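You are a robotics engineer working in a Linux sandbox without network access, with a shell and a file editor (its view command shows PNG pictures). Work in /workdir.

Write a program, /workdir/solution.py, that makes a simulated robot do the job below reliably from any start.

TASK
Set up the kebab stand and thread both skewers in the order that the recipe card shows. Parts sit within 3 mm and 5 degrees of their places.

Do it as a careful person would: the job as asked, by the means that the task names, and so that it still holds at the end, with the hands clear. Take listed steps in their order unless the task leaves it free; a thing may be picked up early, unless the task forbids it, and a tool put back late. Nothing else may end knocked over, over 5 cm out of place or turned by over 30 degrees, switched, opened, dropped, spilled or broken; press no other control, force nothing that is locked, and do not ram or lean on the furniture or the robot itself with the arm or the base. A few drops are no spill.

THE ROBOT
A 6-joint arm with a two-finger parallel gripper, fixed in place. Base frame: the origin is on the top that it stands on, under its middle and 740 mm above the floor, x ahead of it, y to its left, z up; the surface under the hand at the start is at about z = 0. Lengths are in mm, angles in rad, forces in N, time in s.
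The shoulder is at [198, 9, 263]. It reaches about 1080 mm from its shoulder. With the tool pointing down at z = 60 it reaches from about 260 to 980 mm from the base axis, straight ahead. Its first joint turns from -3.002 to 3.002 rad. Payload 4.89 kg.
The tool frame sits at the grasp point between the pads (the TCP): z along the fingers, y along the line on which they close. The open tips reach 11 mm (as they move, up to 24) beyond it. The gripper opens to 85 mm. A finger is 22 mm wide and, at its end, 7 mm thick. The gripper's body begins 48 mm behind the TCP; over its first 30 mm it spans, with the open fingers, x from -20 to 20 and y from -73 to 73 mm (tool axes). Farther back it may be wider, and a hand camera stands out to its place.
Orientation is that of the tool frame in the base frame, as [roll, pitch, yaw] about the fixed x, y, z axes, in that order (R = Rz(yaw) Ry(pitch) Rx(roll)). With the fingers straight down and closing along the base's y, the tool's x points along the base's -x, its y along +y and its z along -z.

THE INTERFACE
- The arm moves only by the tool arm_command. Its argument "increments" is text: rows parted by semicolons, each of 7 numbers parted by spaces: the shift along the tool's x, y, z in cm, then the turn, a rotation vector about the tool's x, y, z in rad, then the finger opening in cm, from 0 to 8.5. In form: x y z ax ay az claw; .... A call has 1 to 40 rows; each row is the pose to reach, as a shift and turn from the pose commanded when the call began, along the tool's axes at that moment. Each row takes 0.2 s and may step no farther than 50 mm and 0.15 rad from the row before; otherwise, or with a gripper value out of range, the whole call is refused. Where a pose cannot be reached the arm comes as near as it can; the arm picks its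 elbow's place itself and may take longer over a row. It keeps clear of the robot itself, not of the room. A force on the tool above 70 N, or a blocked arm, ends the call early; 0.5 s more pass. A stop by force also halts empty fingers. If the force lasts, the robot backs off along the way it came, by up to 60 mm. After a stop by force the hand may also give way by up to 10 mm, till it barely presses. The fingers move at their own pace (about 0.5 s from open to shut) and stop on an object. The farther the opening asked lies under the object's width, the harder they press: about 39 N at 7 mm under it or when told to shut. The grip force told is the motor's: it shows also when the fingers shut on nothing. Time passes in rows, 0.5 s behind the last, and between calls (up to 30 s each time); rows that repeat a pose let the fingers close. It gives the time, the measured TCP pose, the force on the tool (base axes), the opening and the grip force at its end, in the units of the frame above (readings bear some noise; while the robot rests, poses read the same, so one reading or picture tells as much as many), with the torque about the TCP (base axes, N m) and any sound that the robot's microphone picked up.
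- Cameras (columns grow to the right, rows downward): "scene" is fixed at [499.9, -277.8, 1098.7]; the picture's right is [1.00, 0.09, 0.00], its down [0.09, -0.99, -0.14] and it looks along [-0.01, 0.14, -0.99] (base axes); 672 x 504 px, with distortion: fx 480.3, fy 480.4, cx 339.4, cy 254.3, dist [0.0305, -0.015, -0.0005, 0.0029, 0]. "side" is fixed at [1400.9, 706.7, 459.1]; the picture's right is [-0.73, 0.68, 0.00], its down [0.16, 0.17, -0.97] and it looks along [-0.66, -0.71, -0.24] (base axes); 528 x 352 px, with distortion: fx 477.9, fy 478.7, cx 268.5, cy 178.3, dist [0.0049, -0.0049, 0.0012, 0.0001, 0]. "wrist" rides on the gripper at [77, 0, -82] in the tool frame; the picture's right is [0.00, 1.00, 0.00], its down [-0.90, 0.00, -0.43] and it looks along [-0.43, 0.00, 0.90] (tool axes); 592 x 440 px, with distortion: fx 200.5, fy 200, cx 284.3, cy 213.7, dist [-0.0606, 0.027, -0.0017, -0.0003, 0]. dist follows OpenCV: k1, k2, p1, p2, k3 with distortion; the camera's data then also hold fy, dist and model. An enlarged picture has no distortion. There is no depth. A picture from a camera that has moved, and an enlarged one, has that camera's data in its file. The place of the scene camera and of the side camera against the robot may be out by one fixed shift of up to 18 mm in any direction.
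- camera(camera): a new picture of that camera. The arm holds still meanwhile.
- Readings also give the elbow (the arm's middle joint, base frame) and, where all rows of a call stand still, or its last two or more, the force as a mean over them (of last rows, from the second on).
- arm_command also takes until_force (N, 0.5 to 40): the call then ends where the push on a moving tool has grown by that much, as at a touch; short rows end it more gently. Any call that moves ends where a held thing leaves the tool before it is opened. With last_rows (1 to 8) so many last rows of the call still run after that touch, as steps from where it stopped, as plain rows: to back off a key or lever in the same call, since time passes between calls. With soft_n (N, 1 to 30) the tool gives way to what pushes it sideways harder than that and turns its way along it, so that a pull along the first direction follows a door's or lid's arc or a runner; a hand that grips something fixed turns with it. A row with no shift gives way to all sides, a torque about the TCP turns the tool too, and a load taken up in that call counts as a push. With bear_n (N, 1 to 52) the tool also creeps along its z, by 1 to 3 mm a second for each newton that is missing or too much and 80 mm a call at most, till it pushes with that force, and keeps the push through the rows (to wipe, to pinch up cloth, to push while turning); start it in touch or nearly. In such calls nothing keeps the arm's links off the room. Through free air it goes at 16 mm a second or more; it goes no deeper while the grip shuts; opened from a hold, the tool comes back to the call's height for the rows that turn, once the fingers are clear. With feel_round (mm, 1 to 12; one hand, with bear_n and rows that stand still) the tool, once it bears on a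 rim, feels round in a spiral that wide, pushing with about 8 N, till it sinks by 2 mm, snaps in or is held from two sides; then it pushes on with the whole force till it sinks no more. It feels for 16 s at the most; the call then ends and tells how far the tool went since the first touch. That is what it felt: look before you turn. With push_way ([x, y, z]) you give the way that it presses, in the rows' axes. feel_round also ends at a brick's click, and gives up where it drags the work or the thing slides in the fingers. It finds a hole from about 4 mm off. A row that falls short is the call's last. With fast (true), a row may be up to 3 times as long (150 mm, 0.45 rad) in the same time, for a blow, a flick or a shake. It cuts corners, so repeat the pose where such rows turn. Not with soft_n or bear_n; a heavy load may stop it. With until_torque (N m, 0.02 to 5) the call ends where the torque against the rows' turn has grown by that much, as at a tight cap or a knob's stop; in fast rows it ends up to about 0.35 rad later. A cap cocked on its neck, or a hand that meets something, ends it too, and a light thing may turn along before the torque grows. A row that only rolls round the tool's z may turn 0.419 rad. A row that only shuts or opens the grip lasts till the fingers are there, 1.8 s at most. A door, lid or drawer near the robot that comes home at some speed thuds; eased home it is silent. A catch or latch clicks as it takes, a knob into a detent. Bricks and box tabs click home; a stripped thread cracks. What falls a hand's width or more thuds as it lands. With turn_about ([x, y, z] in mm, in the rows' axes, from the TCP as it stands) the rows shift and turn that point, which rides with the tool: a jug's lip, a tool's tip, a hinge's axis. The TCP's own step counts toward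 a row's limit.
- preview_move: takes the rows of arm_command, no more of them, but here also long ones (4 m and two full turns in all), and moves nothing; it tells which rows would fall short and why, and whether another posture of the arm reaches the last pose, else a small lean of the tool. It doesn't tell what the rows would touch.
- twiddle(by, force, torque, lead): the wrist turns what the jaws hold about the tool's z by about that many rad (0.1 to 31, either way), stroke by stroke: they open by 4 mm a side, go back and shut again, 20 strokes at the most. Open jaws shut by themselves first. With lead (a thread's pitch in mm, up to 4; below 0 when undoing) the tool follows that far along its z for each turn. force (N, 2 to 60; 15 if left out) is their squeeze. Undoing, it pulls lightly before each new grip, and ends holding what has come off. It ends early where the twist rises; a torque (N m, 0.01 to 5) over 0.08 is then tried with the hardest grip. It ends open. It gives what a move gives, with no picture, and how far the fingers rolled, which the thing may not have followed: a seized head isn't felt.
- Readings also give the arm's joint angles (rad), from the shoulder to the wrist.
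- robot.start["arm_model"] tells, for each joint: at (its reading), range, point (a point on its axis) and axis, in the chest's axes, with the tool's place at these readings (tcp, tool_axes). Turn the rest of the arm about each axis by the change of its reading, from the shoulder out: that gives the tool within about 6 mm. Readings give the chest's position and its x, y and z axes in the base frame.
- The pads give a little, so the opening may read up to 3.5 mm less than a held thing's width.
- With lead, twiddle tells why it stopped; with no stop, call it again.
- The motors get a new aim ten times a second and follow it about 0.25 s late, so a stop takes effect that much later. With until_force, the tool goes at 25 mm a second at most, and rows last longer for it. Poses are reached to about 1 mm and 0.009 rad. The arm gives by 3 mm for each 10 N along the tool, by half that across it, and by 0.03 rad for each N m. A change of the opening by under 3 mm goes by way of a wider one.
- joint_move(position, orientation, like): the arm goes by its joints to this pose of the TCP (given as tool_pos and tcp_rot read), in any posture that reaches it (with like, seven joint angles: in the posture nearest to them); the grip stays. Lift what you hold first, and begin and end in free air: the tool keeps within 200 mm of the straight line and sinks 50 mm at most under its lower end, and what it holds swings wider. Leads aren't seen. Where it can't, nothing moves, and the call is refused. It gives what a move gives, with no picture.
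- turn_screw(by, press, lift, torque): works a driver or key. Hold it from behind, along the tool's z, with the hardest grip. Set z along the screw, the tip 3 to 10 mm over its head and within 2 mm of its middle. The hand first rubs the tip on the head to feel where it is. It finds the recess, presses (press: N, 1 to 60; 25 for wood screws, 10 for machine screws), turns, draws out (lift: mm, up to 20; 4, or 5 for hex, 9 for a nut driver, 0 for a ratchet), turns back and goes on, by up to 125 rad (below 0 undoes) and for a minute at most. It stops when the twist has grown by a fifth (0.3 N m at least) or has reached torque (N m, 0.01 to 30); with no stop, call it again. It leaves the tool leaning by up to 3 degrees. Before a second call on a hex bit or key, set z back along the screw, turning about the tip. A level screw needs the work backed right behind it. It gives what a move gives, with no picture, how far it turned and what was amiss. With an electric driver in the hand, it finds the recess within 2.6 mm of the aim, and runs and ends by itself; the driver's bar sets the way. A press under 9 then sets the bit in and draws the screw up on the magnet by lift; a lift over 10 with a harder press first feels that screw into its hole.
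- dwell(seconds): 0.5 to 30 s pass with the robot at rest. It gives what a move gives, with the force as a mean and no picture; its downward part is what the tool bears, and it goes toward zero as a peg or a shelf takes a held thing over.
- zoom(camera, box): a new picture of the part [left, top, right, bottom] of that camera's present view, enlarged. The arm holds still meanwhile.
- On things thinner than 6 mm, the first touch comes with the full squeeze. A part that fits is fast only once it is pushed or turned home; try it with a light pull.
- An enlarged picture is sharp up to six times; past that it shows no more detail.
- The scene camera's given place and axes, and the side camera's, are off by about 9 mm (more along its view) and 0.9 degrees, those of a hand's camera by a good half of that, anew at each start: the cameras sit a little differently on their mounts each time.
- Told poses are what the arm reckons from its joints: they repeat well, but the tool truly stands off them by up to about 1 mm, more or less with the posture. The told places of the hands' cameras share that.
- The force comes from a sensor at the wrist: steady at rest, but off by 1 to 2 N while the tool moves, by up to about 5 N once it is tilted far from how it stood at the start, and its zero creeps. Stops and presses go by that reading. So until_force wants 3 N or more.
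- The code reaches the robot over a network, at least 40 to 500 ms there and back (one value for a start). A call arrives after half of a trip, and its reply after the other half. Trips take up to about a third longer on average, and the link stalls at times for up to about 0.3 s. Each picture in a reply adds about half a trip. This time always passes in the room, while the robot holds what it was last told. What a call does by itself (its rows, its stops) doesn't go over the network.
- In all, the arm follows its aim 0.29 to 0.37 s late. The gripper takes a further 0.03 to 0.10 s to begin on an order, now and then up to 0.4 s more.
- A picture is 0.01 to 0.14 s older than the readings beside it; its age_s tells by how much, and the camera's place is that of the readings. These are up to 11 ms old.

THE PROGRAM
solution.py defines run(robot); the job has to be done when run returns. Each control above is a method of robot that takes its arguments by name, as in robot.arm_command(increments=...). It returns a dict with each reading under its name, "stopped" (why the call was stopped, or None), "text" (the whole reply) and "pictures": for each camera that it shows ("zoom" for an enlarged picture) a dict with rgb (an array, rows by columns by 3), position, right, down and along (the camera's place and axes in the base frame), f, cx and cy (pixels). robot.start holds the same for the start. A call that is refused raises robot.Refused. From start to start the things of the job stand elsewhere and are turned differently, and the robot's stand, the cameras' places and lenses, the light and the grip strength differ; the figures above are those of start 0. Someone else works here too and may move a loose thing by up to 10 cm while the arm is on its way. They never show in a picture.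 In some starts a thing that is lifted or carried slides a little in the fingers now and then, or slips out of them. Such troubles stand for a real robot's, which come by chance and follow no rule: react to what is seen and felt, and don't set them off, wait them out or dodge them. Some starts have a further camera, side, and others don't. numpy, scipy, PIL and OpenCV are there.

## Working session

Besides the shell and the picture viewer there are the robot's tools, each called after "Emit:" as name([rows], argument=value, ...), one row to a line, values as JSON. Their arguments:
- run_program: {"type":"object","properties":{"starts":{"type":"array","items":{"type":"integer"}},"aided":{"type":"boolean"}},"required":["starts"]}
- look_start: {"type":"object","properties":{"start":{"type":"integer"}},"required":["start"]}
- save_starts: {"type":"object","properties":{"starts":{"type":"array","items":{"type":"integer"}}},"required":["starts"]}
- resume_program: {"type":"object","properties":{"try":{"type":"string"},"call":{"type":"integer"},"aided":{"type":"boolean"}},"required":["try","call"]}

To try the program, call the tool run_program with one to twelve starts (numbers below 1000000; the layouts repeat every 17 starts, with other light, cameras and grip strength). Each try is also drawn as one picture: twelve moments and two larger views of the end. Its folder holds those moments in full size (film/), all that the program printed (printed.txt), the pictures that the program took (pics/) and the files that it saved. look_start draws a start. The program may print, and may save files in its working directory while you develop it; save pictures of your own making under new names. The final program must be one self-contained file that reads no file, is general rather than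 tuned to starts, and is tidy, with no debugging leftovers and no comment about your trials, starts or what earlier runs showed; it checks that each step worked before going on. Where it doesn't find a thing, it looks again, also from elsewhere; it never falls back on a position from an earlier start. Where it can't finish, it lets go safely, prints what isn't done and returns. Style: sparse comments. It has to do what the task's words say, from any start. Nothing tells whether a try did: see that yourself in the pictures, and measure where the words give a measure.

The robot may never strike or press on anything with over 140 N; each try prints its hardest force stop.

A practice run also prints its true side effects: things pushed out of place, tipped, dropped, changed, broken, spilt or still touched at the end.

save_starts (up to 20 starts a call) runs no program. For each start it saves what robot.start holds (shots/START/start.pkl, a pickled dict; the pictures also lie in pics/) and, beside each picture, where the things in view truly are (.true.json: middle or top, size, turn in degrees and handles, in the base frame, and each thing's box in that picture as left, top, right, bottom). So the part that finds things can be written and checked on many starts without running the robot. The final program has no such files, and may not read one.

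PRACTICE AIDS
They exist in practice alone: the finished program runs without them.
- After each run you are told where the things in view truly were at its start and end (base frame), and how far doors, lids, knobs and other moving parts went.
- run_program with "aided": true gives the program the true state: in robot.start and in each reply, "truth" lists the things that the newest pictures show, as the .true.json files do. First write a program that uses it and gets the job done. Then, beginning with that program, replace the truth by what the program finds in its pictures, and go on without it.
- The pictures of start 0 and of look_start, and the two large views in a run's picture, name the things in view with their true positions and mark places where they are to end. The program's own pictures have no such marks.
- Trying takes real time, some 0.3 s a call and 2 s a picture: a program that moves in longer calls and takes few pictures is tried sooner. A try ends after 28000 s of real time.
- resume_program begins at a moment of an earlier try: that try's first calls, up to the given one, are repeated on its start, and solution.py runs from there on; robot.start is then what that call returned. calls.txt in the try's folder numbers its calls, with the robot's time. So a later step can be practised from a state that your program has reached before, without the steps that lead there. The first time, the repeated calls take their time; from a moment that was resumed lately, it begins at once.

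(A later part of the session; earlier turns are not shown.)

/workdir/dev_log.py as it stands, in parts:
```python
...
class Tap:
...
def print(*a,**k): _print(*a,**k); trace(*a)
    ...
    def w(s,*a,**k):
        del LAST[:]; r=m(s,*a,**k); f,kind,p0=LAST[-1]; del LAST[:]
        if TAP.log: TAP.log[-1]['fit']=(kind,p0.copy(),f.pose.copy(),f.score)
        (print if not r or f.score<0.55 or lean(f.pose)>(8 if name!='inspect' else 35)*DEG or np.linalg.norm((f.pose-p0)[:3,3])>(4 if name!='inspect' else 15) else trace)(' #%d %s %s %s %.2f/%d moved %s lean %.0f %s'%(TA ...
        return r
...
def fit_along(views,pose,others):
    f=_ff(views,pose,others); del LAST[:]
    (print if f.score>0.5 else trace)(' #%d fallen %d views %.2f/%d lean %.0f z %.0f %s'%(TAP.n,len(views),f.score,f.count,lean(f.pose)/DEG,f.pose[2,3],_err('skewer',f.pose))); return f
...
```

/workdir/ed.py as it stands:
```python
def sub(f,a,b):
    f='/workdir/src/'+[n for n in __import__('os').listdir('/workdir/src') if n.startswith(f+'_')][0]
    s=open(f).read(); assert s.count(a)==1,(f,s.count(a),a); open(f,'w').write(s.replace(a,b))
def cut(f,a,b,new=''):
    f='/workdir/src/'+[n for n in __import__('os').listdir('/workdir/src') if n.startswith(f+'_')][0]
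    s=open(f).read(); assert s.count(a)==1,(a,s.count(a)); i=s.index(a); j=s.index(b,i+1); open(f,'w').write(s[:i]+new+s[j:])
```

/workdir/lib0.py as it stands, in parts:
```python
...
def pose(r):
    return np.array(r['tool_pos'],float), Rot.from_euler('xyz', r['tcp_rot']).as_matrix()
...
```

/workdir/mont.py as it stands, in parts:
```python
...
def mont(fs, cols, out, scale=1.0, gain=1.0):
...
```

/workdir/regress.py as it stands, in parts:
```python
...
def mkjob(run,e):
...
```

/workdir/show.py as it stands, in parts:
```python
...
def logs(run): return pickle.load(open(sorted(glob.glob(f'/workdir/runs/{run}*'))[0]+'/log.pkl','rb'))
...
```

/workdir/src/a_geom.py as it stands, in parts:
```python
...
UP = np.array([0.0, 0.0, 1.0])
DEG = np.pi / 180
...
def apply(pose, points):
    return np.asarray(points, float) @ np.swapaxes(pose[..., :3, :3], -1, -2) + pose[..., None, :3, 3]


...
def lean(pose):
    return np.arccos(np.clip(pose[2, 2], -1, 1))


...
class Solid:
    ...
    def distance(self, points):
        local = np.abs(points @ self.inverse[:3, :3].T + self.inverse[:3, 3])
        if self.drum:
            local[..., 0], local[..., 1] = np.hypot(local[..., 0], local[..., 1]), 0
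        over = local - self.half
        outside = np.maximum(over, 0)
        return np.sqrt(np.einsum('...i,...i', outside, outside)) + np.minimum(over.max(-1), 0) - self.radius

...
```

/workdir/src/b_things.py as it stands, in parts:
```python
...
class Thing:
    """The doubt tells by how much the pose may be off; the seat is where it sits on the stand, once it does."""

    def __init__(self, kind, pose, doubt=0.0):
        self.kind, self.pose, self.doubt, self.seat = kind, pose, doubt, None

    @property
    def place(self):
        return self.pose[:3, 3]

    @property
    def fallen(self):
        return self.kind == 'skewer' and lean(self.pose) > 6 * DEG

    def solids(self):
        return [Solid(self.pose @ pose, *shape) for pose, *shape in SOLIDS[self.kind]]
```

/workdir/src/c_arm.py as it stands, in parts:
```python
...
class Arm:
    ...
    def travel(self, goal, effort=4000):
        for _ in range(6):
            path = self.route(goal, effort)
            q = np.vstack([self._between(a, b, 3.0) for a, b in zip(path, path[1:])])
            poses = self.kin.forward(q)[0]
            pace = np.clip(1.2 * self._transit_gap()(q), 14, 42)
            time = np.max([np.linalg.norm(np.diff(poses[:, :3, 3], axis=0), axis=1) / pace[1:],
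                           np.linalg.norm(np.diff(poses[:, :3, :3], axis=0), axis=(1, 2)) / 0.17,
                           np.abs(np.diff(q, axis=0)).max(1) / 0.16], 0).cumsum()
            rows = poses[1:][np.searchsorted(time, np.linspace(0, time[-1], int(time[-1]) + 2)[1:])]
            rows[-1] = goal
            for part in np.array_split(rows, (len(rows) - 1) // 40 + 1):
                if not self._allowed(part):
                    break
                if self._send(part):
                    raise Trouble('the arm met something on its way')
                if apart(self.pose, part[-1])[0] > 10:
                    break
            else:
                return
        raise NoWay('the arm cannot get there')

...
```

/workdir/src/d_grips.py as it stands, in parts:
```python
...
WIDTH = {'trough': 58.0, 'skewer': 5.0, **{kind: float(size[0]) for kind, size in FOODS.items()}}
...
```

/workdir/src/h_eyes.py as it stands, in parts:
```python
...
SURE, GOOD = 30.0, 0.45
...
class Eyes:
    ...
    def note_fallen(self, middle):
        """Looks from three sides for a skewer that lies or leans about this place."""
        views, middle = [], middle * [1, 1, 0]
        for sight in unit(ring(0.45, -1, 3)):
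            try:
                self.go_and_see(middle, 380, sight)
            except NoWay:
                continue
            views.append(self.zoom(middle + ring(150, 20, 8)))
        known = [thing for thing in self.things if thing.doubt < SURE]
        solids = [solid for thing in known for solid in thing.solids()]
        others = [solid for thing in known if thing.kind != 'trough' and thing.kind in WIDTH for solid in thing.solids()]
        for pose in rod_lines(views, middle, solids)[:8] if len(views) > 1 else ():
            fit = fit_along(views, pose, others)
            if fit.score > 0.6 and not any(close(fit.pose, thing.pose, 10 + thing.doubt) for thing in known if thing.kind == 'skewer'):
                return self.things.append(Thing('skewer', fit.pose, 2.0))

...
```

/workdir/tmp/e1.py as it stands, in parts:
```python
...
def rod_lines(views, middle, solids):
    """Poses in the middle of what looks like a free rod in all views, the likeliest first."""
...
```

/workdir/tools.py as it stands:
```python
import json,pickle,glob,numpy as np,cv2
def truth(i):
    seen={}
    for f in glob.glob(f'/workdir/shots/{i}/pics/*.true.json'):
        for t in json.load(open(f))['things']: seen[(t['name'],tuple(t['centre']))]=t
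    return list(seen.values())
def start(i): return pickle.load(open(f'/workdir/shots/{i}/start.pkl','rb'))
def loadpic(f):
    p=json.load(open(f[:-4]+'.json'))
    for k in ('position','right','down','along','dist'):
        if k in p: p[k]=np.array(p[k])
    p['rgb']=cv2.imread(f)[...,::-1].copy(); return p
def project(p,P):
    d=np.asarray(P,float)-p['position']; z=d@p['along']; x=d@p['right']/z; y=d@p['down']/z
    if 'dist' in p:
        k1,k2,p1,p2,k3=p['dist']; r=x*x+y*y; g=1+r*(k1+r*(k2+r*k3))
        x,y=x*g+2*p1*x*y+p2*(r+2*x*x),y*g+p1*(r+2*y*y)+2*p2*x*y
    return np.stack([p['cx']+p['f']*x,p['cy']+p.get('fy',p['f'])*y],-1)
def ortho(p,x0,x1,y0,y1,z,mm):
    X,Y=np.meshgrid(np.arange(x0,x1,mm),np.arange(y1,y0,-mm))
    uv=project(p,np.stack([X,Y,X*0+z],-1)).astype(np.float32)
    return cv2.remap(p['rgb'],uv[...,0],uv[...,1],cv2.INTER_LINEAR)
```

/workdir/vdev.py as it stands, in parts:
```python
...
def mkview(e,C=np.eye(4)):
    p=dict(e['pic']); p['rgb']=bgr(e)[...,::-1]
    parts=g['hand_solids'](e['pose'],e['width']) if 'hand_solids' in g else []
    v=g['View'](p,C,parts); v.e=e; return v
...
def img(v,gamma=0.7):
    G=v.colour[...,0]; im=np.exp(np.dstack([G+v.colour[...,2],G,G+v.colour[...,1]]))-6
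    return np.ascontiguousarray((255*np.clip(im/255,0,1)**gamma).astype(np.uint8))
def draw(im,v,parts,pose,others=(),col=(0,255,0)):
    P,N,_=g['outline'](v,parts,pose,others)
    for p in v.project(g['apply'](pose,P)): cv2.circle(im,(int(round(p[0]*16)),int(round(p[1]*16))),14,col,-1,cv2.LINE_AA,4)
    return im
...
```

Emit:
run_program(starts=[15,46,2,4,5,6,7,9,11,12], aided=true)

```text
start 15: the program ran to its end; ended at 166 s after 81 calls; force stops 0; side effects: none; picture: runs/026_start15/film.png
truly, at the start (base frame, mm): iron kebab stand middle [288.0, 510.0, 18.0], turned -90.0 degrees; drip trough middle [362.0, 72.0, 9.0], turned 171.0 degrees; steel skewer middle [120.0, 205.0, 77.0], turned -99.0 degrees; baby potato middle [106.0, 428.0, 14.0], turned 175.0 degrees; shallot chunk middle [91.0, 818.0, 12.0], turned -48.0 degrees; zucchini round middle [379.0, 666.0, 20.0], turned 83.0 degrees; cherry tomato middle [291.0, 844.0, 14.0], turned -11.0 degrees; steel skewer middle [199.0, 193.0, 77.0], turned -99.0 degrees; baby potato middle [217.0, 830.0, 14.0], turned 18.0 degrees; shallot chunk middle [131.0, 584.0, 12.0], turned -32.0 degrees; zucchini round middle [382.0, 579.0, 10.0], turned -124.0 degrees; cherry tomato middle [400.0, 430.0, 14.0], turned -24.0 degrees
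truly, at the end (base frame, mm): iron kebab stand middle [288.0, 510.0, 18.0], turned -90.0 degrees; drip trough middle [288.0, 510.0, 21.0], turned -90.0 degrees; steel skewer middle [120.0, 205.0, 77.0], turned -99.0 degrees; baby potato middle [106.0, 428.0, 14.0], turned 175.0 degrees; shallot chunk middle [91.0, 818.0, 12.0], turned -48.0 degrees; zucchini round middle [379.0, 666.0, 20.0], turned 83.0 degrees; cherry tomato middle [291.0, 844.0, 14.0], turned -11.0 degrees; steel skewer middle [233.0, 473.0, 21.0], turned -136.0 degrees; baby potato middle [217.0, 830.0, 14.0], turned 18.0 degrees; shallot chunk middle [131.0, 584.0, 12.0], turned -32.0 degrees; zucchini round middle [382.0, 579.0, 10.0], turned -124.0 degrees; cherry tomato middle [400.0, 430.0, 14.0], turned -24.0 degrees; skewer holder middle [159.0, 199.0, 13.0], turned -99.0 degrees
   preview: would fall short: row 27, 28, 29, 30 (row 27: joint 6 at its end (1 is at the shoulder); short by 2.0 mm and 1.117 rad; 
   preview: would fall short: row 27 (row 27: the arm would meet the robot's body; short by 8.0 mm and 4.154 rad; another posture of
   preview: would fall short: row 27 (row 27: the arm would meet the robot's body; short by 9.0 mm and 4.625 rad; another posture of
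   preview: would fall short: row 27, 28, 29, 30, 31, 32, 33, 34, 35, 36, 37 (row 27: joint 6 at its end (1 is at the shoulder); sho
   preview: would fall short: row 27 (row 27: the arm would meet the robot's body; short by 9.0 mm and 4.747 rad; another posture of
   preview: would fall short: row 27 (row 27: the arm would meet the robot's body; short by 8.0 mm and 4.852 rad; another posture of
skewer: the arm cannot get there
   dev drop skewer row 11 of 12 at [277.  454.2 154.7]
skewer: it slipped from the fingers
 #73 sits skewer FAIL 0.20/85 moved [2.5 0.6 1.2] lean 1 err [-56.   14.  -66.5] tilt 107 
real 221 calls 81

start 46: the program ran to its end; ended at 139 s after 73 calls; force stops 0; side effects: none; picture: runs/026_start46/film.png
truly, at the start (base frame, mm): iron kebab stand middle [496.0, -131.0, 18.0], turned -163.0 degrees; drip trough middle [307.0, -292.0, 9.0], turned -89.0 degrees; steel skewer middle [169.0, -211.0, 77.0], turned -163.0 degrees; baby potato middle [888.0, -256.0, 14.0], turned 80.0 degrees; shallot chunk middle [760.0, -383.0, 22.0], turned -142.0 degrees; zucchini round middle [757.0, -486.0, 10.0], turned -57.0 degrees; cherry tomato middle [558.0, -261.0, 14.0], turned -127.0 degrees; steel skewer middle [192.0, -287.0, 77.0], turned -163.0 degrees; baby potato middle [493.0, -355.0, 14.0], turned -141.0 degrees; shallot chunk middle [446.0, -261.0, 12.0], turned -89.0 degrees; zucchini round middle [586.0, -333.0, 10.0], turned -94.0 degrees; cherry tomato middle [425.0, -322.0, 14.0], turned -28.0 degrees; white prep board middle [720.0, -290.0, 5.0], turned -180.0 degrees
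truly, at the end (base frame, mm): iron kebab stand middle [496.0, -131.0, 18.0], turned -163.0 degrees; drip trough middle [495.0, -131.0, 21.0], turned 17.0 degrees; steel skewer middle [169.0, -211.0, 77.0], turned -164.0 degrees; baby potato middle [888.0, -256.0, 14.0], turned 80.0 degrees; shallot chunk middle [760.0, -383.0, 22.0], turned -142.0 degrees; zucchini round middle [757.0, -486.0, 10.0], turned -57.0 degrees; cherry tomato middle [558.0, -261.0, 14.0], turned -127.0 degrees; steel skewer middle [452.0, -220.0, 8.0], turned 138.0 degrees; baby potato middle [493.0, -355.0, 14.0], turned -141.0 degrees; shallot chunk middle [446.0, -261.0, 12.0], turned -89.0 degrees; zucchini round middle [586.0, -333.0, 10.0], turned -94.0 degrees; cherry tomato middle [425.0, -322.0, 14.0], turned -28.0 degrees; skewer holder middle [181.0, -249.0, 13.0], turned -164.0 degrees; white prep board middle [720.0, -290.0, 5.0], turned -180.0 degrees; kebab recipe card middle [480.0, -569.0, 133.0], turned -180.0 degrees
   dev drop skewer row 7 of 12 at [ 372.9 -220.   163.4]
skewer: it slipped from the fingers
 #65 sits skewer FAIL 0.22/88 moved [-0.1 -3.3  1.2] lean 0 err [  4.4 -71.3 -79.5] tilt 95 
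 #73 fallen 3 views 0.68/396 lean 95 z 13 err [-0.2  0.8 -0.4] tilt 95
real 174 calls 73

start 2: the program ran to its end; ended at 151 s after 79 calls; force stops 0; side effects: none; picture: runs/026_start2/film.png
truly, at the start (base frame, mm): iron kebab stand middle [473.0, -275.0, 18.0], turned 1.0 degrees; drip trough middle [244.0, -347.0, 9.0], turned 105.0 degrees; steel skewer middle [180.0, -118.0, 77.0], turned -154.0 degrees; baby potato middle [583.0, -381.0, 14.0], turned 89.0 degrees; shallot chunk middle [647.0, -387.0, 22.0], turned -27.0 degrees; zucchini round middle [737.0, -462.0, 10.0], turned -157.0 degrees; cherry tomato middle [867.0, -257.0, 14.0], turned 13.0 degrees; steel skewer middle [215.0, -190.0, 77.0], turned -154.0 degrees; baby potato middle [388.0, -398.0, 14.0], turned -120.0 degrees; shallot chunk middle [574.0, -142.0, 12.0], turned -140.0 degrees; zucchini round middle [315.0, -131.0, 10.0], turned 26.0 degrees; cherry tomato middle [408.0, -126.0, 14.0], turned 178.0 degrees; kebab recipe card middle [475.0, -566.0, 133.0], turned 177.0 degrees; white prep board middle [720.0, -290.0, 5.0], turned -180.0 degrees
truly, at the end (base frame, mm): iron kebab stand middle [473.0, -275.0, 18.0], turned 1.0 degrees; drip trough middle [474.0, -275.0, 21.0], turned -179.0 degrees; steel skewer middle [180.0, -118.0, 77.0], turned -154.0 degrees; baby potato middle [583.0, -381.0, 14.0], turned 89.0 degrees; shallot chunk middle [647.0, -387.0, 22.0], turned -27.0 degrees; zucchini round middle [737.0, -462.0, 10.0], turned -157.0 degrees; cherry tomato middle [867.0, -257.0, 14.0], turned 13.0 degrees; steel skewer middle [286.0, -158.0, 8.0], turned -141.0 degrees; baby potato middle [388.0, -398.0, 14.0], turned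 -120.0 degrees; shallot chunk middle [574.0, -142.0, 12.0], turned -140.0 degrees; zucchini round middle [316.0, -131.0, 10.0], turned 26.0 degrees; cherry tomato middle [408.0, -126.0, 14.0], turned 178.0 degrees; skewer holder middle [198.0, -154.0, 13.0], turned -154.0 degrees; kebab recipe card middle [475.0, -566.0, 133.0], turned 177.0 degrees; white prep board middle [720.0, -290.0, 5.0], turned -180.0 degrees
   dev drop skewer row 8 of 17 at [ 305.9 -240.   172. ]
skewer: it slipped from the fingers
 #71 sits skewer FAIL 0.28/88 moved [ 2.3  3.1 -1.5] lean 1 err [-138.9  114.4  -76.5] tilt 95 
 #79 fallen 3 views 0.57/396 lean 97 z 13 err [-0.6  0.4  0.8] tilt 95
 #79 fallen 3 views 0.61/180 lean 91 z 23 err [-205.5   90.   -14.1] tilt 95
real 199 calls 79

start 4: the program ran to its end; ended at 188 s after 91 calls; force stops 0; side effects: none; picture: runs/026_start4/film.png
truly, at the start (base frame, mm): iron kebab stand middle [341.0, -365.0, 18.0], turned -3.0 degrees; drip trough middle [496.0, -147.0, 9.0], turned 62.0 degrees; steel skewer middle [278.0, -175.0, 77.0], turned 164.0 degrees; baby potato middle [827.0, -441.0, 24.0], turned -53.0 degrees; shallot chunk middle [757.0, -15.0, 12.0], turned -30.0 degrees; zucchini round middle [541.0, -336.0, 10.0], turned 0.0 degrees; cherry tomato middle [721.0, -210.0, 24.0], turned 7.0 degrees; steel skewer middle [256.0, -251.0, 77.0], turned 164.0 degrees; baby potato middle [615.0, -258.0, 14.0], turned -6.0 degrees; shallot chunk middle [622.0, -340.0, 12.0], turned -136.0 degrees; zucchini round middle [844.0, -271.0, 16.0], turned 42.0 degrees; cherry tomato middle [481.0, -323.0, 14.0], turned -108.0 degrees; kebab recipe card middle [407.0, -552.0, 133.0], turned -177.0 degrees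; skewer holder middle [267.0, -213.0, 13.0], turned 164.0 degrees
truly, at the end (base frame, mm): iron kebab stand middle [341.0, -365.0, 18.0], turned -3.0 degrees; drip trough middle [341.0, -365.0, 21.0], turned -2.0 degrees; steel skewer middle [402.0, -224.0, 8.0], turned 119.0 degrees; baby potato middle [827.0, -441.0, 24.0], turned -53.0 degrees; shallot chunk middle [757.0, -15.0, 12.0], turned -30.0 degrees; zucchini round middle [541.0, -336.0, 10.0], turned 0.0 degrees; cherry tomato middle [721.0, -210.0, 24.0], turned 7.0 degrees; steel skewer middle [292.0, -363.0, 87.0], turned 172.0 degrees; baby potato middle [615.0, -258.0, 14.0], turned -6.0 degrees; shallot chunk middle [622.0, -340.0, 12.0], turned -136.0 degrees; zucchini round middle [844.0, -271.0, 16.0], turned 42.0 degrees; cherry tomato middle [481.0, -323.0, 14.0], turned -108.0 degrees; skewer holder middle [266.0, -213.0, 13.0], turned 164.0 degrees; kebab recipe card middle [407.0, -552.0, 133.0], turned -177.0 degrees
   dev drop skewer row 6 of 13 at [ 330.1 -265.9  171.1]
skewer: it slipped from the fingers
 #83 sits skewer FAIL 0.29/86 moved [ 0.3 -2.2  1. ] lean 1 err [-97.7   5.2  -0.6] tilt 0 
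 #91 fallen 3 views 0.66/396 lean 96 z 14 err [ 1.8 -0.5 -1. ] tilt 95
real 226 calls 91

start 5: the program ran to its end; ended at 125 s after 65 calls; force stops 0; side effects: none; picture: runs/026_start5/film.png
truly, at the start (base frame, mm): iron kebab stand middle [496.0, -138.0, 18.0], turned -88.0 degrees; drip trough middle [295.0, -109.0, 9.0], turned -84.0 degrees; steel skewer middle [201.0, -140.0, 77.0], turned 156.0 degrees; baby potato middle [532.0, -306.0, 14.0], turned -65.0 degrees; shallot chunk middle [763.0, -403.0, 12.0], turned 180.0 degrees; zucchini round middle [891.0, -235.0, 10.0], turned -58.0 degrees; cherry tomato middle [840.0, -383.0, 14.0], turned -85.0 degrees; steel skewer middle [168.0, -213.0, 77.0], turned 156.0 degrees; baby potato middle [317.0, -282.0, 14.0], turned -27.0 degrees; shallot chunk middle [836.0, -174.0, 12.0], turned 87.0 degrees; zucchini round middle [731.0, -214.0, 20.0], turned -22.0 degrees; cherry tomato middle [468.0, -286.0, 14.0], turned 167.0 degrees
truly, at the end (base frame, mm): iron kebab stand middle [496.0, -138.0, 18.0], turned -88.0 degrees; drip trough middle [496.0, -138.0, 21.0], turned -87.0 degrees; steel skewer middle [239.0, -230.0, 8.0], turned 148.0 degrees; baby potato middle [532.0, -306.0, 14.0], turned -65.0 degrees; shallot chunk middle [763.0, -403.0, 12.0], turned 180.0 degrees; zucchini round middle [891.0, -235.0, 10.0], turned -58.0 degrees; cherry tomato middle [840.0, -383.0, 14.0], turned -85.0 degrees; steel skewer middle [168.0, -213.0, 77.0], turned 156.0 degrees; baby potato middle [317.0, -282.0, 14.0], turned -27.0 degrees; shallot chunk middle [836.0, -174.0, 12.0], turned 87.0 degrees; zucchini round middle [731.0, -214.0, 20.0], turned -22.0 degrees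; cherry tomato middle [468.0, -286.0, 14.0], turned 167.0 degrees; skewer holder middle [185.0, -177.0, 13.0], turned 156.0 degrees; kebab recipe card middle [445.0, -452.0, 133.0], turned 180.0 degrees
   dev drop skewer row 8 of 32 at [ 270.1 -163.1  200.6]
skewer: it slipped from the fingers
 #65 fallen 3 views 0.72/396 lean 95 z 13 err [-0.4 -0.2 -0.9] tilt 95
real 171 calls 65

start 6: the program ran to its end; ended at 134 s after 68 calls; force stops 0; side effects: none; picture: runs/026_start6/film.png
truly, at the start (base frame, mm): iron kebab stand middle [434.0, -168.0, 18.0], turned -30.0 degrees; drip trough middle [262.0, -349.0, 9.0], turned -93.0 degrees; steel skewer middle [175.0, -170.0, 77.0], turned 173.0 degrees; baby potato middle [806.0, -361.0, 14.0], turned -91.0 degrees; shallot chunk middle [680.0, 0.0, 12.0], turned 69.0 degrees; zucchini round middle [530.0, -388.0, 10.0], turned -163.0 degrees; cherry tomato middle [647.0, -543.0, 14.0], turned -172.0 degrees; steel skewer middle [165.0, -249.0, 77.0], turned 173.0 degrees; baby potato middle [648.0, -193.0, 24.0], turned 113.0 degrees; shallot chunk middle [674.0, -276.0, 22.0], turned 152.0 degrees; zucchini round middle [831.0, -213.0, 10.0], turned -127.0 degrees; cherry tomato middle [809.0, -420.0, 14.0], turned 125.0 degrees
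truly, at the end (base frame, mm): iron kebab stand middle [434.0, -168.0, 18.0], turned -30.0 degrees; drip trough middle [434.0, -168.0, 21.0], turned -30.0 degrees; steel skewer middle [175.0, -170.0, 77.0], turned 173.0 degrees; baby potato middle [806.0, -361.0, 14.0], turned -91.0 degrees; shallot chunk middle [680.0, 0.0, 12.0], turned 69.0 degrees; zucchini round middle [530.0, -388.0, 10.0], turned -163.0 degrees; cherry tomato middle [647.0, -543.0, 14.0], turned -172.0 degrees; steel skewer middle [266.0, -332.0, 8.0], turned -21.0 degrees; baby potato middle [648.0, -193.0, 24.0], turned 113.0 degrees; shallot chunk middle [674.0, -276.0, 22.0], turned 152.0 degrees; zucchini round middle [831.0, -213.0, 10.0], turned -127.0 degrees; cherry tomato middle [809.0, -420.0, 14.0], turned 125.0 degrees; skewer holder middle [170.0, -209.0, 13.0], turned 173.0 degrees; kebab recipe card middle [360.0, -570.0, 133.0], turned -180.0 degrees; white prep board middle [670.0, -290.0, 5.0], turned -180.0 degrees
   dev drop skewer row 15 of 33 at [ 301.3 -262.7  210.1]
skewer: it slipped from the fingers
 #68 fallen 3 views 0.75/396 lean 95 z 14 err [ 0.7  0.7 -1.3] tilt 95
real 174 calls 68

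start 7: the program ran to its end; ended at 166 s after 87 calls; force stops 0; side effects: none; picture: runs/026_start7/film.png
truly, at the start (base frame, mm): iron kebab stand middle [499.0, -240.0, 18.0], turned 24.0 degrees; drip trough middle [301.0, -229.0, 9.0], turned -81.0 degrees; steel skewer middle [175.0, -123.0, 77.0], turned -180.0 degrees; baby potato middle [671.0, -54.0, 14.0], turned -119.0 degrees; shallot chunk middle [803.0, -185.0, 22.0], turned -9.0 degrees; zucchini round middle [444.0, -375.0, 10.0], turned 144.0 degrees; cherry tomato middle [876.0, -446.0, 14.0], turned 35.0 degrees; steel skewer middle [175.0, -203.0, 77.0], turned -180.0 degrees; baby potato middle [347.0, -382.0, 14.0], turned 80.0 degrees; shallot chunk middle [549.0, -31.0, 12.0], turned 111.0 degrees; zucchini round middle [672.0, -374.0, 20.0], turned 56.0 degrees; cherry tomato middle [543.0, -389.0, 14.0], turned -172.0 degrees; skewer holder middle [175.0, -163.0, 13.0], turned -180.0 degrees; white prep board middle [720.0, -290.0, 5.0], turned -180.0 degrees
truly, at the end (base frame, mm): iron kebab stand middle [499.0, -240.0, 18.0], turned 24.0 degrees; drip trough middle [499.0, -240.0, 21.0], turned 24.0 degrees; steel skewer middle [175.0, -123.0, 77.0], turned -180.0 degrees; baby potato middle [671.0, -54.0, 14.0], turned -119.0 degrees; shallot chunk middle [803.0, -185.0, 22.0], turned -9.0 degrees; zucchini round middle [444.0, -375.0, 10.0], turned 144.0 degrees; cherry tomato middle [876.0, -446.0, 14.0], turned 35.0 degrees; steel skewer middle [386.0, -205.0, 8.0], turned 141.0 degrees; baby potato middle [347.0, -382.0, 14.0], turned 80.0 degrees; shallot chunk middle [549.0, -31.0, 12.0], turned 111.0 degrees; zucchini round middle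 [672.0, -374.0, 20.0], turned 56.0 degrees; cherry tomato middle [543.0, -389.0, 14.0], turned -172.0 degrees; skewer holder middle [175.0, -163.0, 13.0], turned -180.0 degrees; kebab recipe card middle [530.0, -555.0, 133.0], turned -179.0 degrees; white prep board middle [720.0, -290.0, 5.0], turned -180.0 degrees
 #60 inspect skewer ok 0.52/76 moved [ 0.2 -0.4 -0.1] lean 0 err [-0.1  1.1  0.5] tilt 0 
   dev drop skewer row 9 of 15 at [ 331.4 -265.   172.7]
skewer: it slipped from the fingers
 #79 sits skewer FAIL 0.19/86 moved [ 1.1 -2.2  1.2] lean 1 err [-66.5  56.8 -79.2] tilt 95 
 #87 fallen 3 views 0.65/396 lean 95 z 14 err [ 1.1 -0.6 -1.6] tilt 95
real 222 calls 87

start 9: the program ran to its end; ended at 172 s after 79 calls; force stops 0; side effects: none; picture: runs/026_start9/film.png
truly, at the start (base frame, mm): iron kebab stand middle [93.0, 430.0, 18.0], turned -68.0 degrees; drip trough middle [300.0, 480.0, 9.0], turned -96.0 degrees; steel skewer middle [233.0, 174.0, 77.0], turned -128.0 degrees; baby potato middle [156.0, 588.0, 14.0], turned 54.0 degrees; shallot chunk middle [65.0, 580.0, 12.0], turned -25.0 degrees; zucchini round middle [211.0, 889.0, 10.0], turned 80.0 degrees; cherry tomato middle [292.0, 864.0, 14.0], turned -73.0 degrees; steel skewer middle [296.0, 125.0, 77.0], turned -128.0 degrees; baby potato middle [426.0, 848.0, 14.0], turned 71.0 degrees; shallot chunk middle [581.0, 718.0, 12.0], turned 174.0 degrees; zucchini round middle [400.0, 557.0, 10.0], turned -48.0 degrees; cherry tomato middle [213.0, 480.0, 14.0], turned 3.0 degrees; kebab recipe card middle [563.0, 408.0, 133.0], turned -87.0 degrees; skewer holder middle [265.0, 150.0, 13.0], turned -128.0 degrees; white prep board middle [290.0, 720.0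, 5.0], turned -90.0 degrees
truly, at the end (base frame, mm): iron kebab stand middle [93.0, 430.0, 18.0], turned -68.0 degrees; drip trough middle [93.0, 431.0, 21.0], turned -68.0 degrees; steel skewer middle [73.0, 273.0, 8.0], turned 62.0 degrees; baby potato middle [156.0, 588.0, 14.0], turned 54.0 degrees; shallot chunk middle [65.0, 580.0, 12.0], turned -25.0 degrees; zucchini round middle [211.0, 889.0, 10.0], turned 80.0 degrees; cherry tomato middle [292.0, 864.0, 14.0], turned -73.0 degrees; steel skewer middle [296.0, 125.0, 77.0], turned -128.0 degrees; baby potato middle [426.0, 848.0, 14.0], turned 71.0 degrees; shallot chunk middle [581.0, 718.0, 12.0], turned 174.0 degrees; zucchini round middle [400.0, 557.0, 10.0], turned -48.0 degrees; cherry tomato middle [213.0, 480.0, 14.0], turned 3.0 degrees; skewer holder middle [265.0, 150.0, 13.0], turned -128.0 degrees; kebab recipe card middle [563.0, 408.0, 133.0], turned -87.0 degrees; white prep board middle [290.0, 720.0, 5.0], turned -90.0 degrees
   dev drop skewer row 8 of 11 at [154.9 347.8 160.5]
skewer: it slipped from the fingers
 #71 sits skewer FAIL 0.21/90 moved [3.1 0.9 1.2] lean 1 err [ -40.9 -112.7  -79.8] tilt 95 
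 #79 fallen 3 views 0.59/396 lean 96 z 14 err [ 0.  -1.7 -0.6] tilt 95
 #79 fallen 3 views 0.60/396 lean 96 z 14 err [ 0.1 -1.6 -0.2] tilt 95
real 205 calls 79

start 11: the program ran to its end; ended at 138 s after 74 calls; force stops 0; side effects: none; picture: runs/026_start11/film.png
truly, at the start (base frame, mm): iron kebab stand middle [198.0, -496.0, 18.0], turned 71.0 degrees; drip trough middle [91.0, -392.0, 9.0], turned -140.0 degrees; steel skewer middle [-11.0, -290.0, 77.0], turned 98.0 degrees; baby potato middle [389.0, -846.0, 14.0], turned -139.0 degrees; shallot chunk middle [296.0, -700.0, 22.0], turned -85.0 degrees; zucchini round middle [267.0, -875.0, 18.0], turned 113.0 degrees; cherry tomato middle [304.0, -563.0, 15.0], turned -71.0 degrees; steel skewer middle [-90.0, -300.0, 77.0], turned 98.0 degrees; baby potato middle [42.0, -579.0, 14.0], turned -40.0 degrees; shallot chunk middle [478.0, -489.0, 12.0], turned -87.0 degrees; zucchini round middle [193.0, -754.0, 20.0], turned 15.0 degrees; cherry tomato middle [98.0, -678.0, 14.0], turned 121.0 degrees; skewer holder middle [-50.0, -295.0, 13.0], turned 98.0 degrees; kebab recipe card middle [-54.0, -755.0, 133.0], turned 135.0 degrees; white prep board middle [293.0, -716.0, 5.0], turned 136.0 degrees
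truly, at the end (base frame, mm): iron kebab stand middle [198.0, -496.0, 18.0], turned 71.0 degrees; drip trough middle [199.0, -497.0, 21.0], turned -109.0 degrees; steel skewer middle [-5.0, -473.0, 8.0], turned 137.0 degrees; baby potato middle [389.0, -846.0, 14.0], turned -139.0 degrees; shallot chunk middle [296.0, -700.0, 22.0], turned -85.0 degrees; zucchini round middle [267.0, -875.0, 18.0], turned 113.0 degrees; cherry tomato middle [304.0, -563.0, 15.0], turned -71.0 degrees; steel skewer middle [-90.0, -300.0, 77.0], turned 98.0 degrees; baby potato middle [42.0, -579.0, 14.0], turned -40.0 degrees; shallot chunk middle [478.0, -489.0, 12.0], turned -87.0 degrees; zucchini round middle [193.0, -754.0, 20.0], turned 15.0 degrees; cherry tomato middle [98.0, -678.0, 14.0], turned 121.0 degrees; skewer holder middle [-50.0, -295.0, 13.0], turned 98.0 degrees
   dev drop skewer row 5 of 13 at [  57.2 -414.2  161.3]
skewer: it slipped from the fingers
 #74 fallen 3 views 0.71/396 lean 95 z 14 err [ 0.8  0.2 -1.2] tilt 95
real 189 calls 74

start 12: the program ran to its end; ended at 165 s after 75 calls; force stops 0; side effects: none; picture: runs/026_start12/film.png
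truly, at the start (base frame, mm): iron kebab stand middle [496.0, -131.0, 18.0], turned -163.0 degrees; drip trough middle [307.0, -292.0, 9.0], turned -89.0 degrees; steel skewer middle [169.0, -211.0, 77.0], turned -163.0 degrees; baby potato middle [888.0, -256.0, 14.0], turned 80.0 degrees; shallot chunk middle [760.0, -383.0, 22.0], turned -142.0 degrees; zucchini round middle [757.0, -486.0, 10.0], turned -57.0 degrees; cherry tomato middle [558.0, -261.0, 14.0], turned -127.0 degrees; steel skewer middle [192.0, -287.0, 77.0], turned -163.0 degrees; baby potato middle [493.0, -355.0, 14.0], turned -141.0 degrees; shallot chunk middle [446.0, -261.0, 12.0], turned -89.0 degrees; zucchini round middle [586.0, -333.0, 10.0], turned -94.0 degrees; cherry tomato middle [425.0, -322.0, 14.0], turned -28.0 degrees; kebab recipe card middle [480.0, -569.0, 133.0], turned -180.0 degrees; skewer holder middle [181.0, -249.0, 13.0], turned -163.0 degrees
truly, at the end (base frame, mm): iron kebab stand middle [496.0, -131.0, 18.0], turned -163.0 degrees; drip trough middle [496.0, -130.0, 21.0], turned 17.0 degrees; steel skewer middle [169.0, -211.0, 77.0], turned -163.0 degrees; baby potato middle [888.0, -256.0, 14.0], turned 80.0 degrees; shallot chunk middle [760.0, -383.0, 22.0], turned -142.0 degrees; zucchini round middle [757.0, -486.0, 10.0], turned -57.0 degrees; cherry tomato middle [558.0, -261.0, 14.0], turned -127.0 degrees; steel skewer middle [492.0, -209.0, 8.0], turned 115.0 degrees; baby potato middle [493.0, -355.0, 14.0], turned -141.0 degrees; shallot chunk middle [446.0, -262.0, 12.0], turned -89.0 degrees; zucchini round middle [586.0, -333.0, 10.0], turned -94.0 degrees; cherry tomato middle [425.0, -322.0, 14.0], turned -28.0 degrees; white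 prep board middle [720.0, -290.0, 5.0], turned -180.0 degrees; skewer holder middle [181.0, -249.0, 13.0], turned -163.0 degrees
   dev drop skewer row 9 of 12 at [ 411.2 -186.   159.6]
skewer: it slipped from the fingers
 #67 sits skewer FAIL 0.19/88 moved [-0.1 -1.6  0.8] lean 1 err [ 42.6 -63.9 -79. ] tilt 95 
 #75 fallen 3 views 0.65/387 lean 95 z 12 err [-2.8 -2.4 -0. ] tilt 95
real 206 calls 75
```

```bash
cd /workdir && python - <<'E'
from ed import *
sub('c',"(len(rows) - 1) // 40 + 1","(len(rows) - 1) // 24 + 1")
sub('b',"""    @property
    def fallen(self):
        return self.kind == 'skewer' and lean(self.pose) > 6 * DEG

""","")
sub('b',"""    def __init__(self, kind, pose, doubt=0.0):
        self.kind, self.pose, self.doubt, self.seat = kind, pose, doubt, None""","""    def __init__(self, kind, pose, doubt=0.0, fallen=False):
        self.kind, self.pose, self.doubt, self.fallen, self.seat = kind, pose, doubt, fallen, None""")
sub('h',"Thing('skewer', fit.pose, 2.0)","Thing('skewer', fit.pose, 2.0, True)")
E
cat > tmp/t32.py <<'E'
import sys; sys.path.insert(0,'/workdir')
from regress import *
def one(run):
    E=[e for e in logs(run) if e['label']=='note_fallen'][-3:]; V=[mkview(e,e['C']) for e in E]; job=mkjob(run,E[0])
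    mid=[e for e in logs(run) if 'middle' in e][-1]['middle']*[1,1,0]
    known=[t for t in job.arm.things if t.doubt<SURE]; solids=[s for t in known for s in t.solids()]
    others=[s for t in known if t.kind!='trough' and t.kind in WIDTH for s in t.solids()]
    t0=time.time(); L=rod_lines(V,mid,solids); out=run+' %d lines:'%len(L)
    trs=[t for t in E[0]['truth']+E[1]['truth'] if 'steel' in t['name']]; F=[]
    for P in L[:8]:
        f=fit_along(V,P,others); d=min(np.linalg.norm(np.array(tr['centre'])-(f.pose@[0,0,50.5,1])[:3]) for tr in trs); F.append(f)
        out+=' %s%.2f/%d'%('*' if d<4 else '',f.score,f.count)
    f=max(F,key=lambda f:f.evidence)
    return out+' %.0fs'%(time.time()-t0),[draw(img(v),v,'skewer',f.pose) for v in V]
if __name__=='__main__':
    runs=sorted(r.split('/')[-2] for p in sys.argv[1:] for r in glob.glob(f'/workdir/runs/{p}*/log.pkl'))
    with Pool(2) as p: R=p.map(one,runs)
    for r in R: print(r[0])
    mont(sum([r[1] for run,r in zip(runs,R) if run in('026_start15','026_start2','026_start9')],[]),3,'tmp/a.png',0.8)
E
python tmp/t32.py 025 026
```

```text
025_start1 112 lines: *0.72/324 0.51/297 0.42/388 0.44/387 0.38/330 0.39/325 0.45/361 0.47/209 15s
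025_start3 113 lines: *0.60/396 0.58/158 *0.60/396 0.50/396 0.60/128 *0.53/396 0.45/396 0.53/140 15s
026_start11 113 lines: *0.71/396 0.53/363 *0.71/396 0.53/338 *0.71/396 0.55/396 *0.57/396 *0.70/396 15s
026_start12 153 lines: *0.65/387 0.47/340 *0.66/386 0.41/304 0.47/331 0.42/396 *0.56/392 0.45/396 15s
026_start15 134 lines: 0.37/396 0.36/372 0.32/396 0.34/396 0.32/396 0.34/396 0.32/396 0.31/396 14s
026_start2 149 lines: *0.57/396 0.47/202 0.61/180 0.55/214 0.54/201 0.52/212 0.56/180 0.55/214 13s
026_start4 145 lines: *0.66/396 0.55/351 0.54/346 0.45/295 0.49/396 0.49/354 0.44/396 0.47/328 16s
026_start46 103 lines: *0.68/396 *0.68/396 0.47/299 0.43/308 0.41/353 0.56/250 0.49/396 0.61/396 14s
026_start5 101 lines: *0.72/396 *0.72/396 *0.71/396 0.56/396 0.53/396 *0.63/396 0.46/396 0.63/396 15s
026_start6 97 lines: *0.75/396 0.54/239 0.49/255 *0.75/396 0.41/320 *0.75/396 0.36/280 0.49/271 16s
026_start7 118 lines: *0.65/396 *0.65/396 *0.53/396 0.50/201 *0.65/396 0.55/233 0.52/177 0.53/194 14s
026_start9 163 lines: *0.59/396 0.49/396 0.45/294 *0.60/396 0.33/396 0.39/396 0.48/396 0.35/324 15s
```

View /workdir/tmp/a.png

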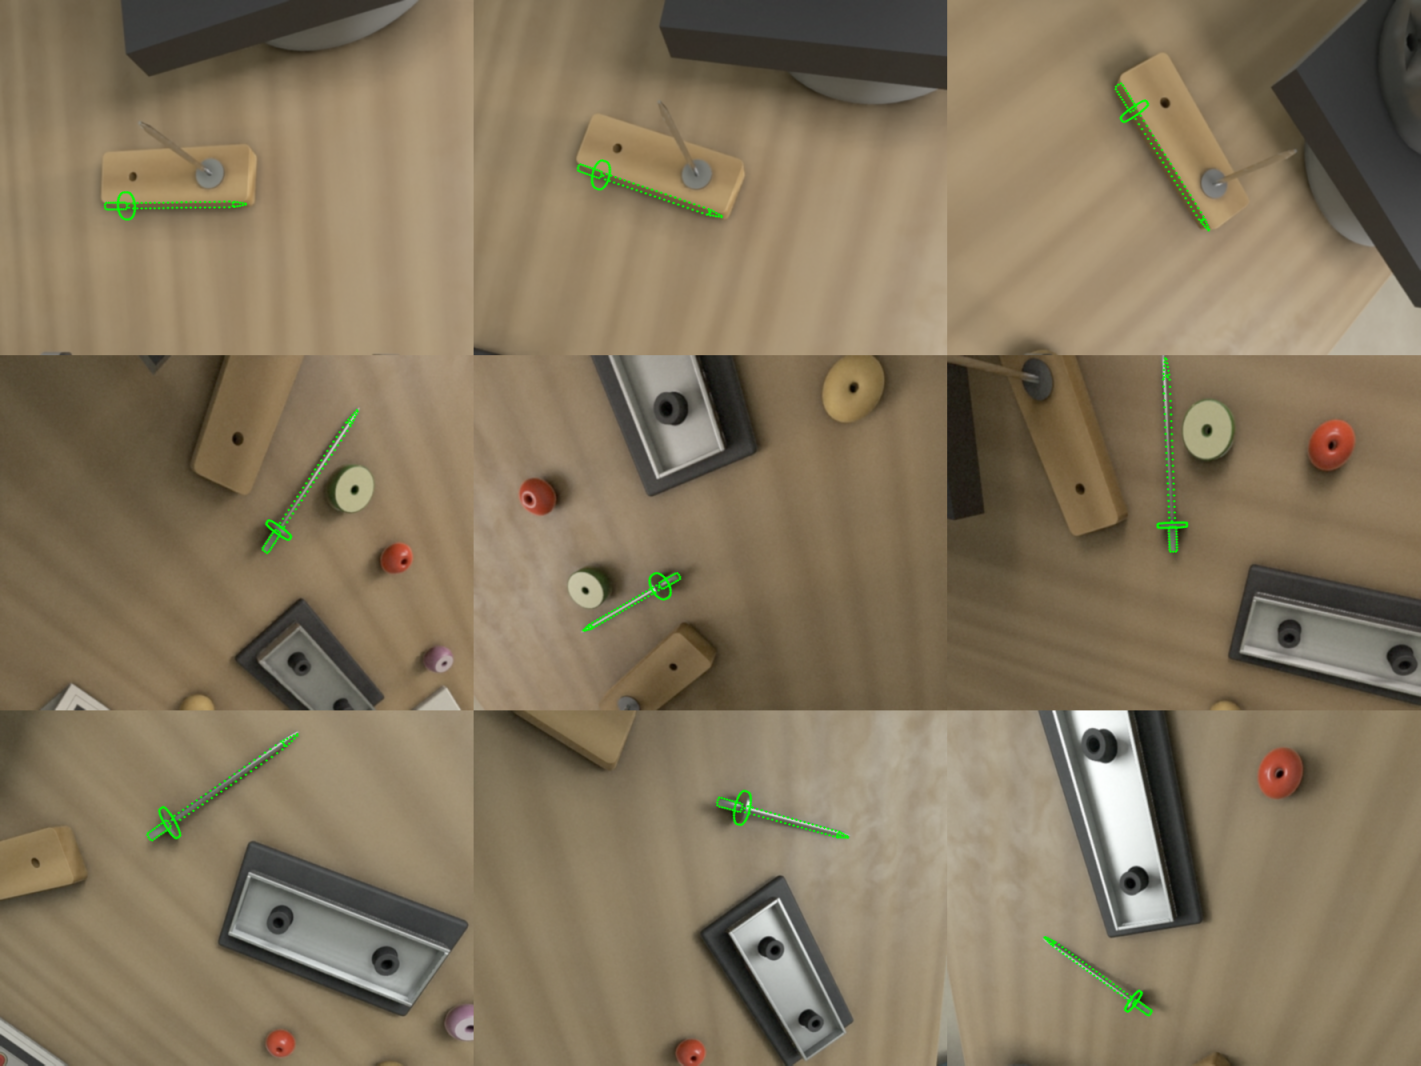

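```bash
cd /workdir && cat > tmp/t33.py <<'E'
import sys; sys.path.insert(0,'/workdir')
from regress import *
def one(job_):
    run,ns=job_
    E=[e for e in logs(run) if e['label']=='note_fallen'][-3:] if not ns else [e for e in logs(run) if e['n'] in ns]
    V=[mkview(e,e['C']) for e in E]; job=mkjob(run,E[0])
    mid=[e for e in logs(run) if 'middle' in e][-1]['middle']*[1,1,0] if not ns else np.array([330,-330,0.])
    known=[t for t in job.arm.things if t.doubt<SURE]; solids=[s for t in known for s in t.solids()]
    others=[s for t in known if t.kind!='trough' and t.kind in WIDTH for s in t.solids()]
    L=rod_lines(V,mid,solids); out=[]
    trs=[t for t in E[0]['truth']+E[1]['truth'] if 'steel' in t['name']]
    for P in L[:12]:
        f=fit_along(V,P,others); d=min(np.linalg.norm(np.array(tr['centre'])-(f.pose@[0,0,50.5,1])[:3]) for tr in trs)
        if f.evidence<90: continue
        r=np.hypot(*f.points[:,:2].T); z=f.points[:,2]; w=f.weights
        rod=apply(f.pose,np.outer(np.linspace(-20,118,20),UP))
        gap=np.min([rod[:,2]]+[s.distance(rod) for s in solids],0)
        out.append('%s d%3.0f %.2f/%d ev %3.0f disc %.2f foot %.2f rod %.2f tip %.2f gap %.0f lean %.0f'%(run,d,f.score,f.count,f.evidence,w[r>8].mean(),w[z<-1].mean() if (z<-1).any() else -1,w[(r<4)&(z>4)&(z<110)].mean(),w[z>111].mean(),gap.min(),lean(f.pose)/DEG))
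    return sorted(set(out),key=lambda s:s[12:])
if __name__=='__main__':
    runs=[(r.split('/')[-2],None) for p in ('025','026') for r in sorted(glob.glob(f'/workdir/runs/{p}*/log.pkl'))]+[('024_start3',(238,240,242)),('024_start3',(275,277,279))]
    with Pool(2) as p: R=p.map(one,runs)
    for r in R:
        t=[l for l in r if float(l.split(' d')[1].split()[0])<4]; f=[l for l in r if float(l.split(' d')[1].split()[0])>=25]
        key=lambda l:-float(l.split('ev')[1].split()[0])
        for l in sorted(t,key=key)[:1]+sorted(f,key=key)[:2]: print(l)
E
python tmp/t33.py
```

```text
025_start1 d  2 0.72/324 ev 170 disc 0.85 foot -1.00 rod 0.70 tip 0.77 gap 2 lean 0
025_start1 d 75 0.44/387 ev  94 disc 0.47 foot 0.61 rod 0.72 tip 0.58 gap 3 lean 89
025_start1 d167 0.51/297 ev  92 disc 0.46 foot 0.73 rod 0.70 tip 0.64 gap 2 lean 90
025_start3 d  2 0.60/396 ev 159 disc 0.63 foot 0.64 rod 0.74 tip 0.79 gap 1 lean 97
026_start11 d  1 0.71/396 ev 202 disc 0.70 foot 0.61 rod 0.83 tip 0.81 gap 2 lean 96
026_start11 d177 0.53/363 ev 121 disc 0.41 foot 0.76 rod 0.76 tip 0.58 gap 2 lean 89
026_start11 d174 0.53/338 ev 112 disc 0.47 foot 0.70 rod 0.75 tip 0.53 gap 2 lean 89
026_start12 d  2 0.66/386 ev 177 disc 0.51 foot 0.75 rod 0.83 tip 0.73 gap 1 lean 96
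026_start12 d 49 0.45/396 ev  97 disc 0.34 foot 0.61 rod 0.71 tip 0.69 gap 3 lean 92
026_start12 d 67 0.47/340 ev  91 disc 0.30 foot 0.60 rod 0.71 tip 0.66 gap 3 lean 91
026_start2 d  1 0.57/396 ev 145 disc 0.68 foot 0.66 rod 0.59 tip 0.67 gap -1 lean 97
026_start4 d  2 0.66/396 ev 182 disc 0.65 foot 0.75 rod 0.71 tip 0.77 gap 2 lean 96
026_start4 d 73 0.55/351 ev 122 disc 0.48 foot 0.69 rod 0.74 tip 0.62 gap 3 lean 91
026_start4 d 73 0.54/346 ev 119 disc 0.49 foot 0.67 rod 0.74 tip 0.64 gap 2 lean 90
026_start46 d  1 0.68/396 ev 190 disc 0.55 foot 0.81 rod 0.79 tip 0.82 gap 2 lean 95
026_start5 d  1 0.72/396 ev 205 disc 0.75 foot 0.70 rod 0.77 tip 0.83 gap 3 lean 95
026_start6 d  2 0.75/396 ev 218 disc 0.75 foot 0.69 rod 0.83 tip 0.81 gap 3 lean 95
026_start7 d  2 0.65/396 ev 180 disc 0.67 foot 0.74 rod 0.71 tip 0.82 gap 4 lean 95
026_start9 d  2 0.60/396 ev 157 disc 0.67 foot 0.78 rod 0.57 tip 0.71 gap 1 lean 96
024_start3 d  2 0.54/347 ev 118 disc 0.65 foot 0.44 rod 0.65 tip 0.69 gap 3 lean 92
024_start3 d  2 0.59/396 ev 154 disc 0.70 foot 0.45 rod 0.74 tip 0.76 gap 4 lean 92
```

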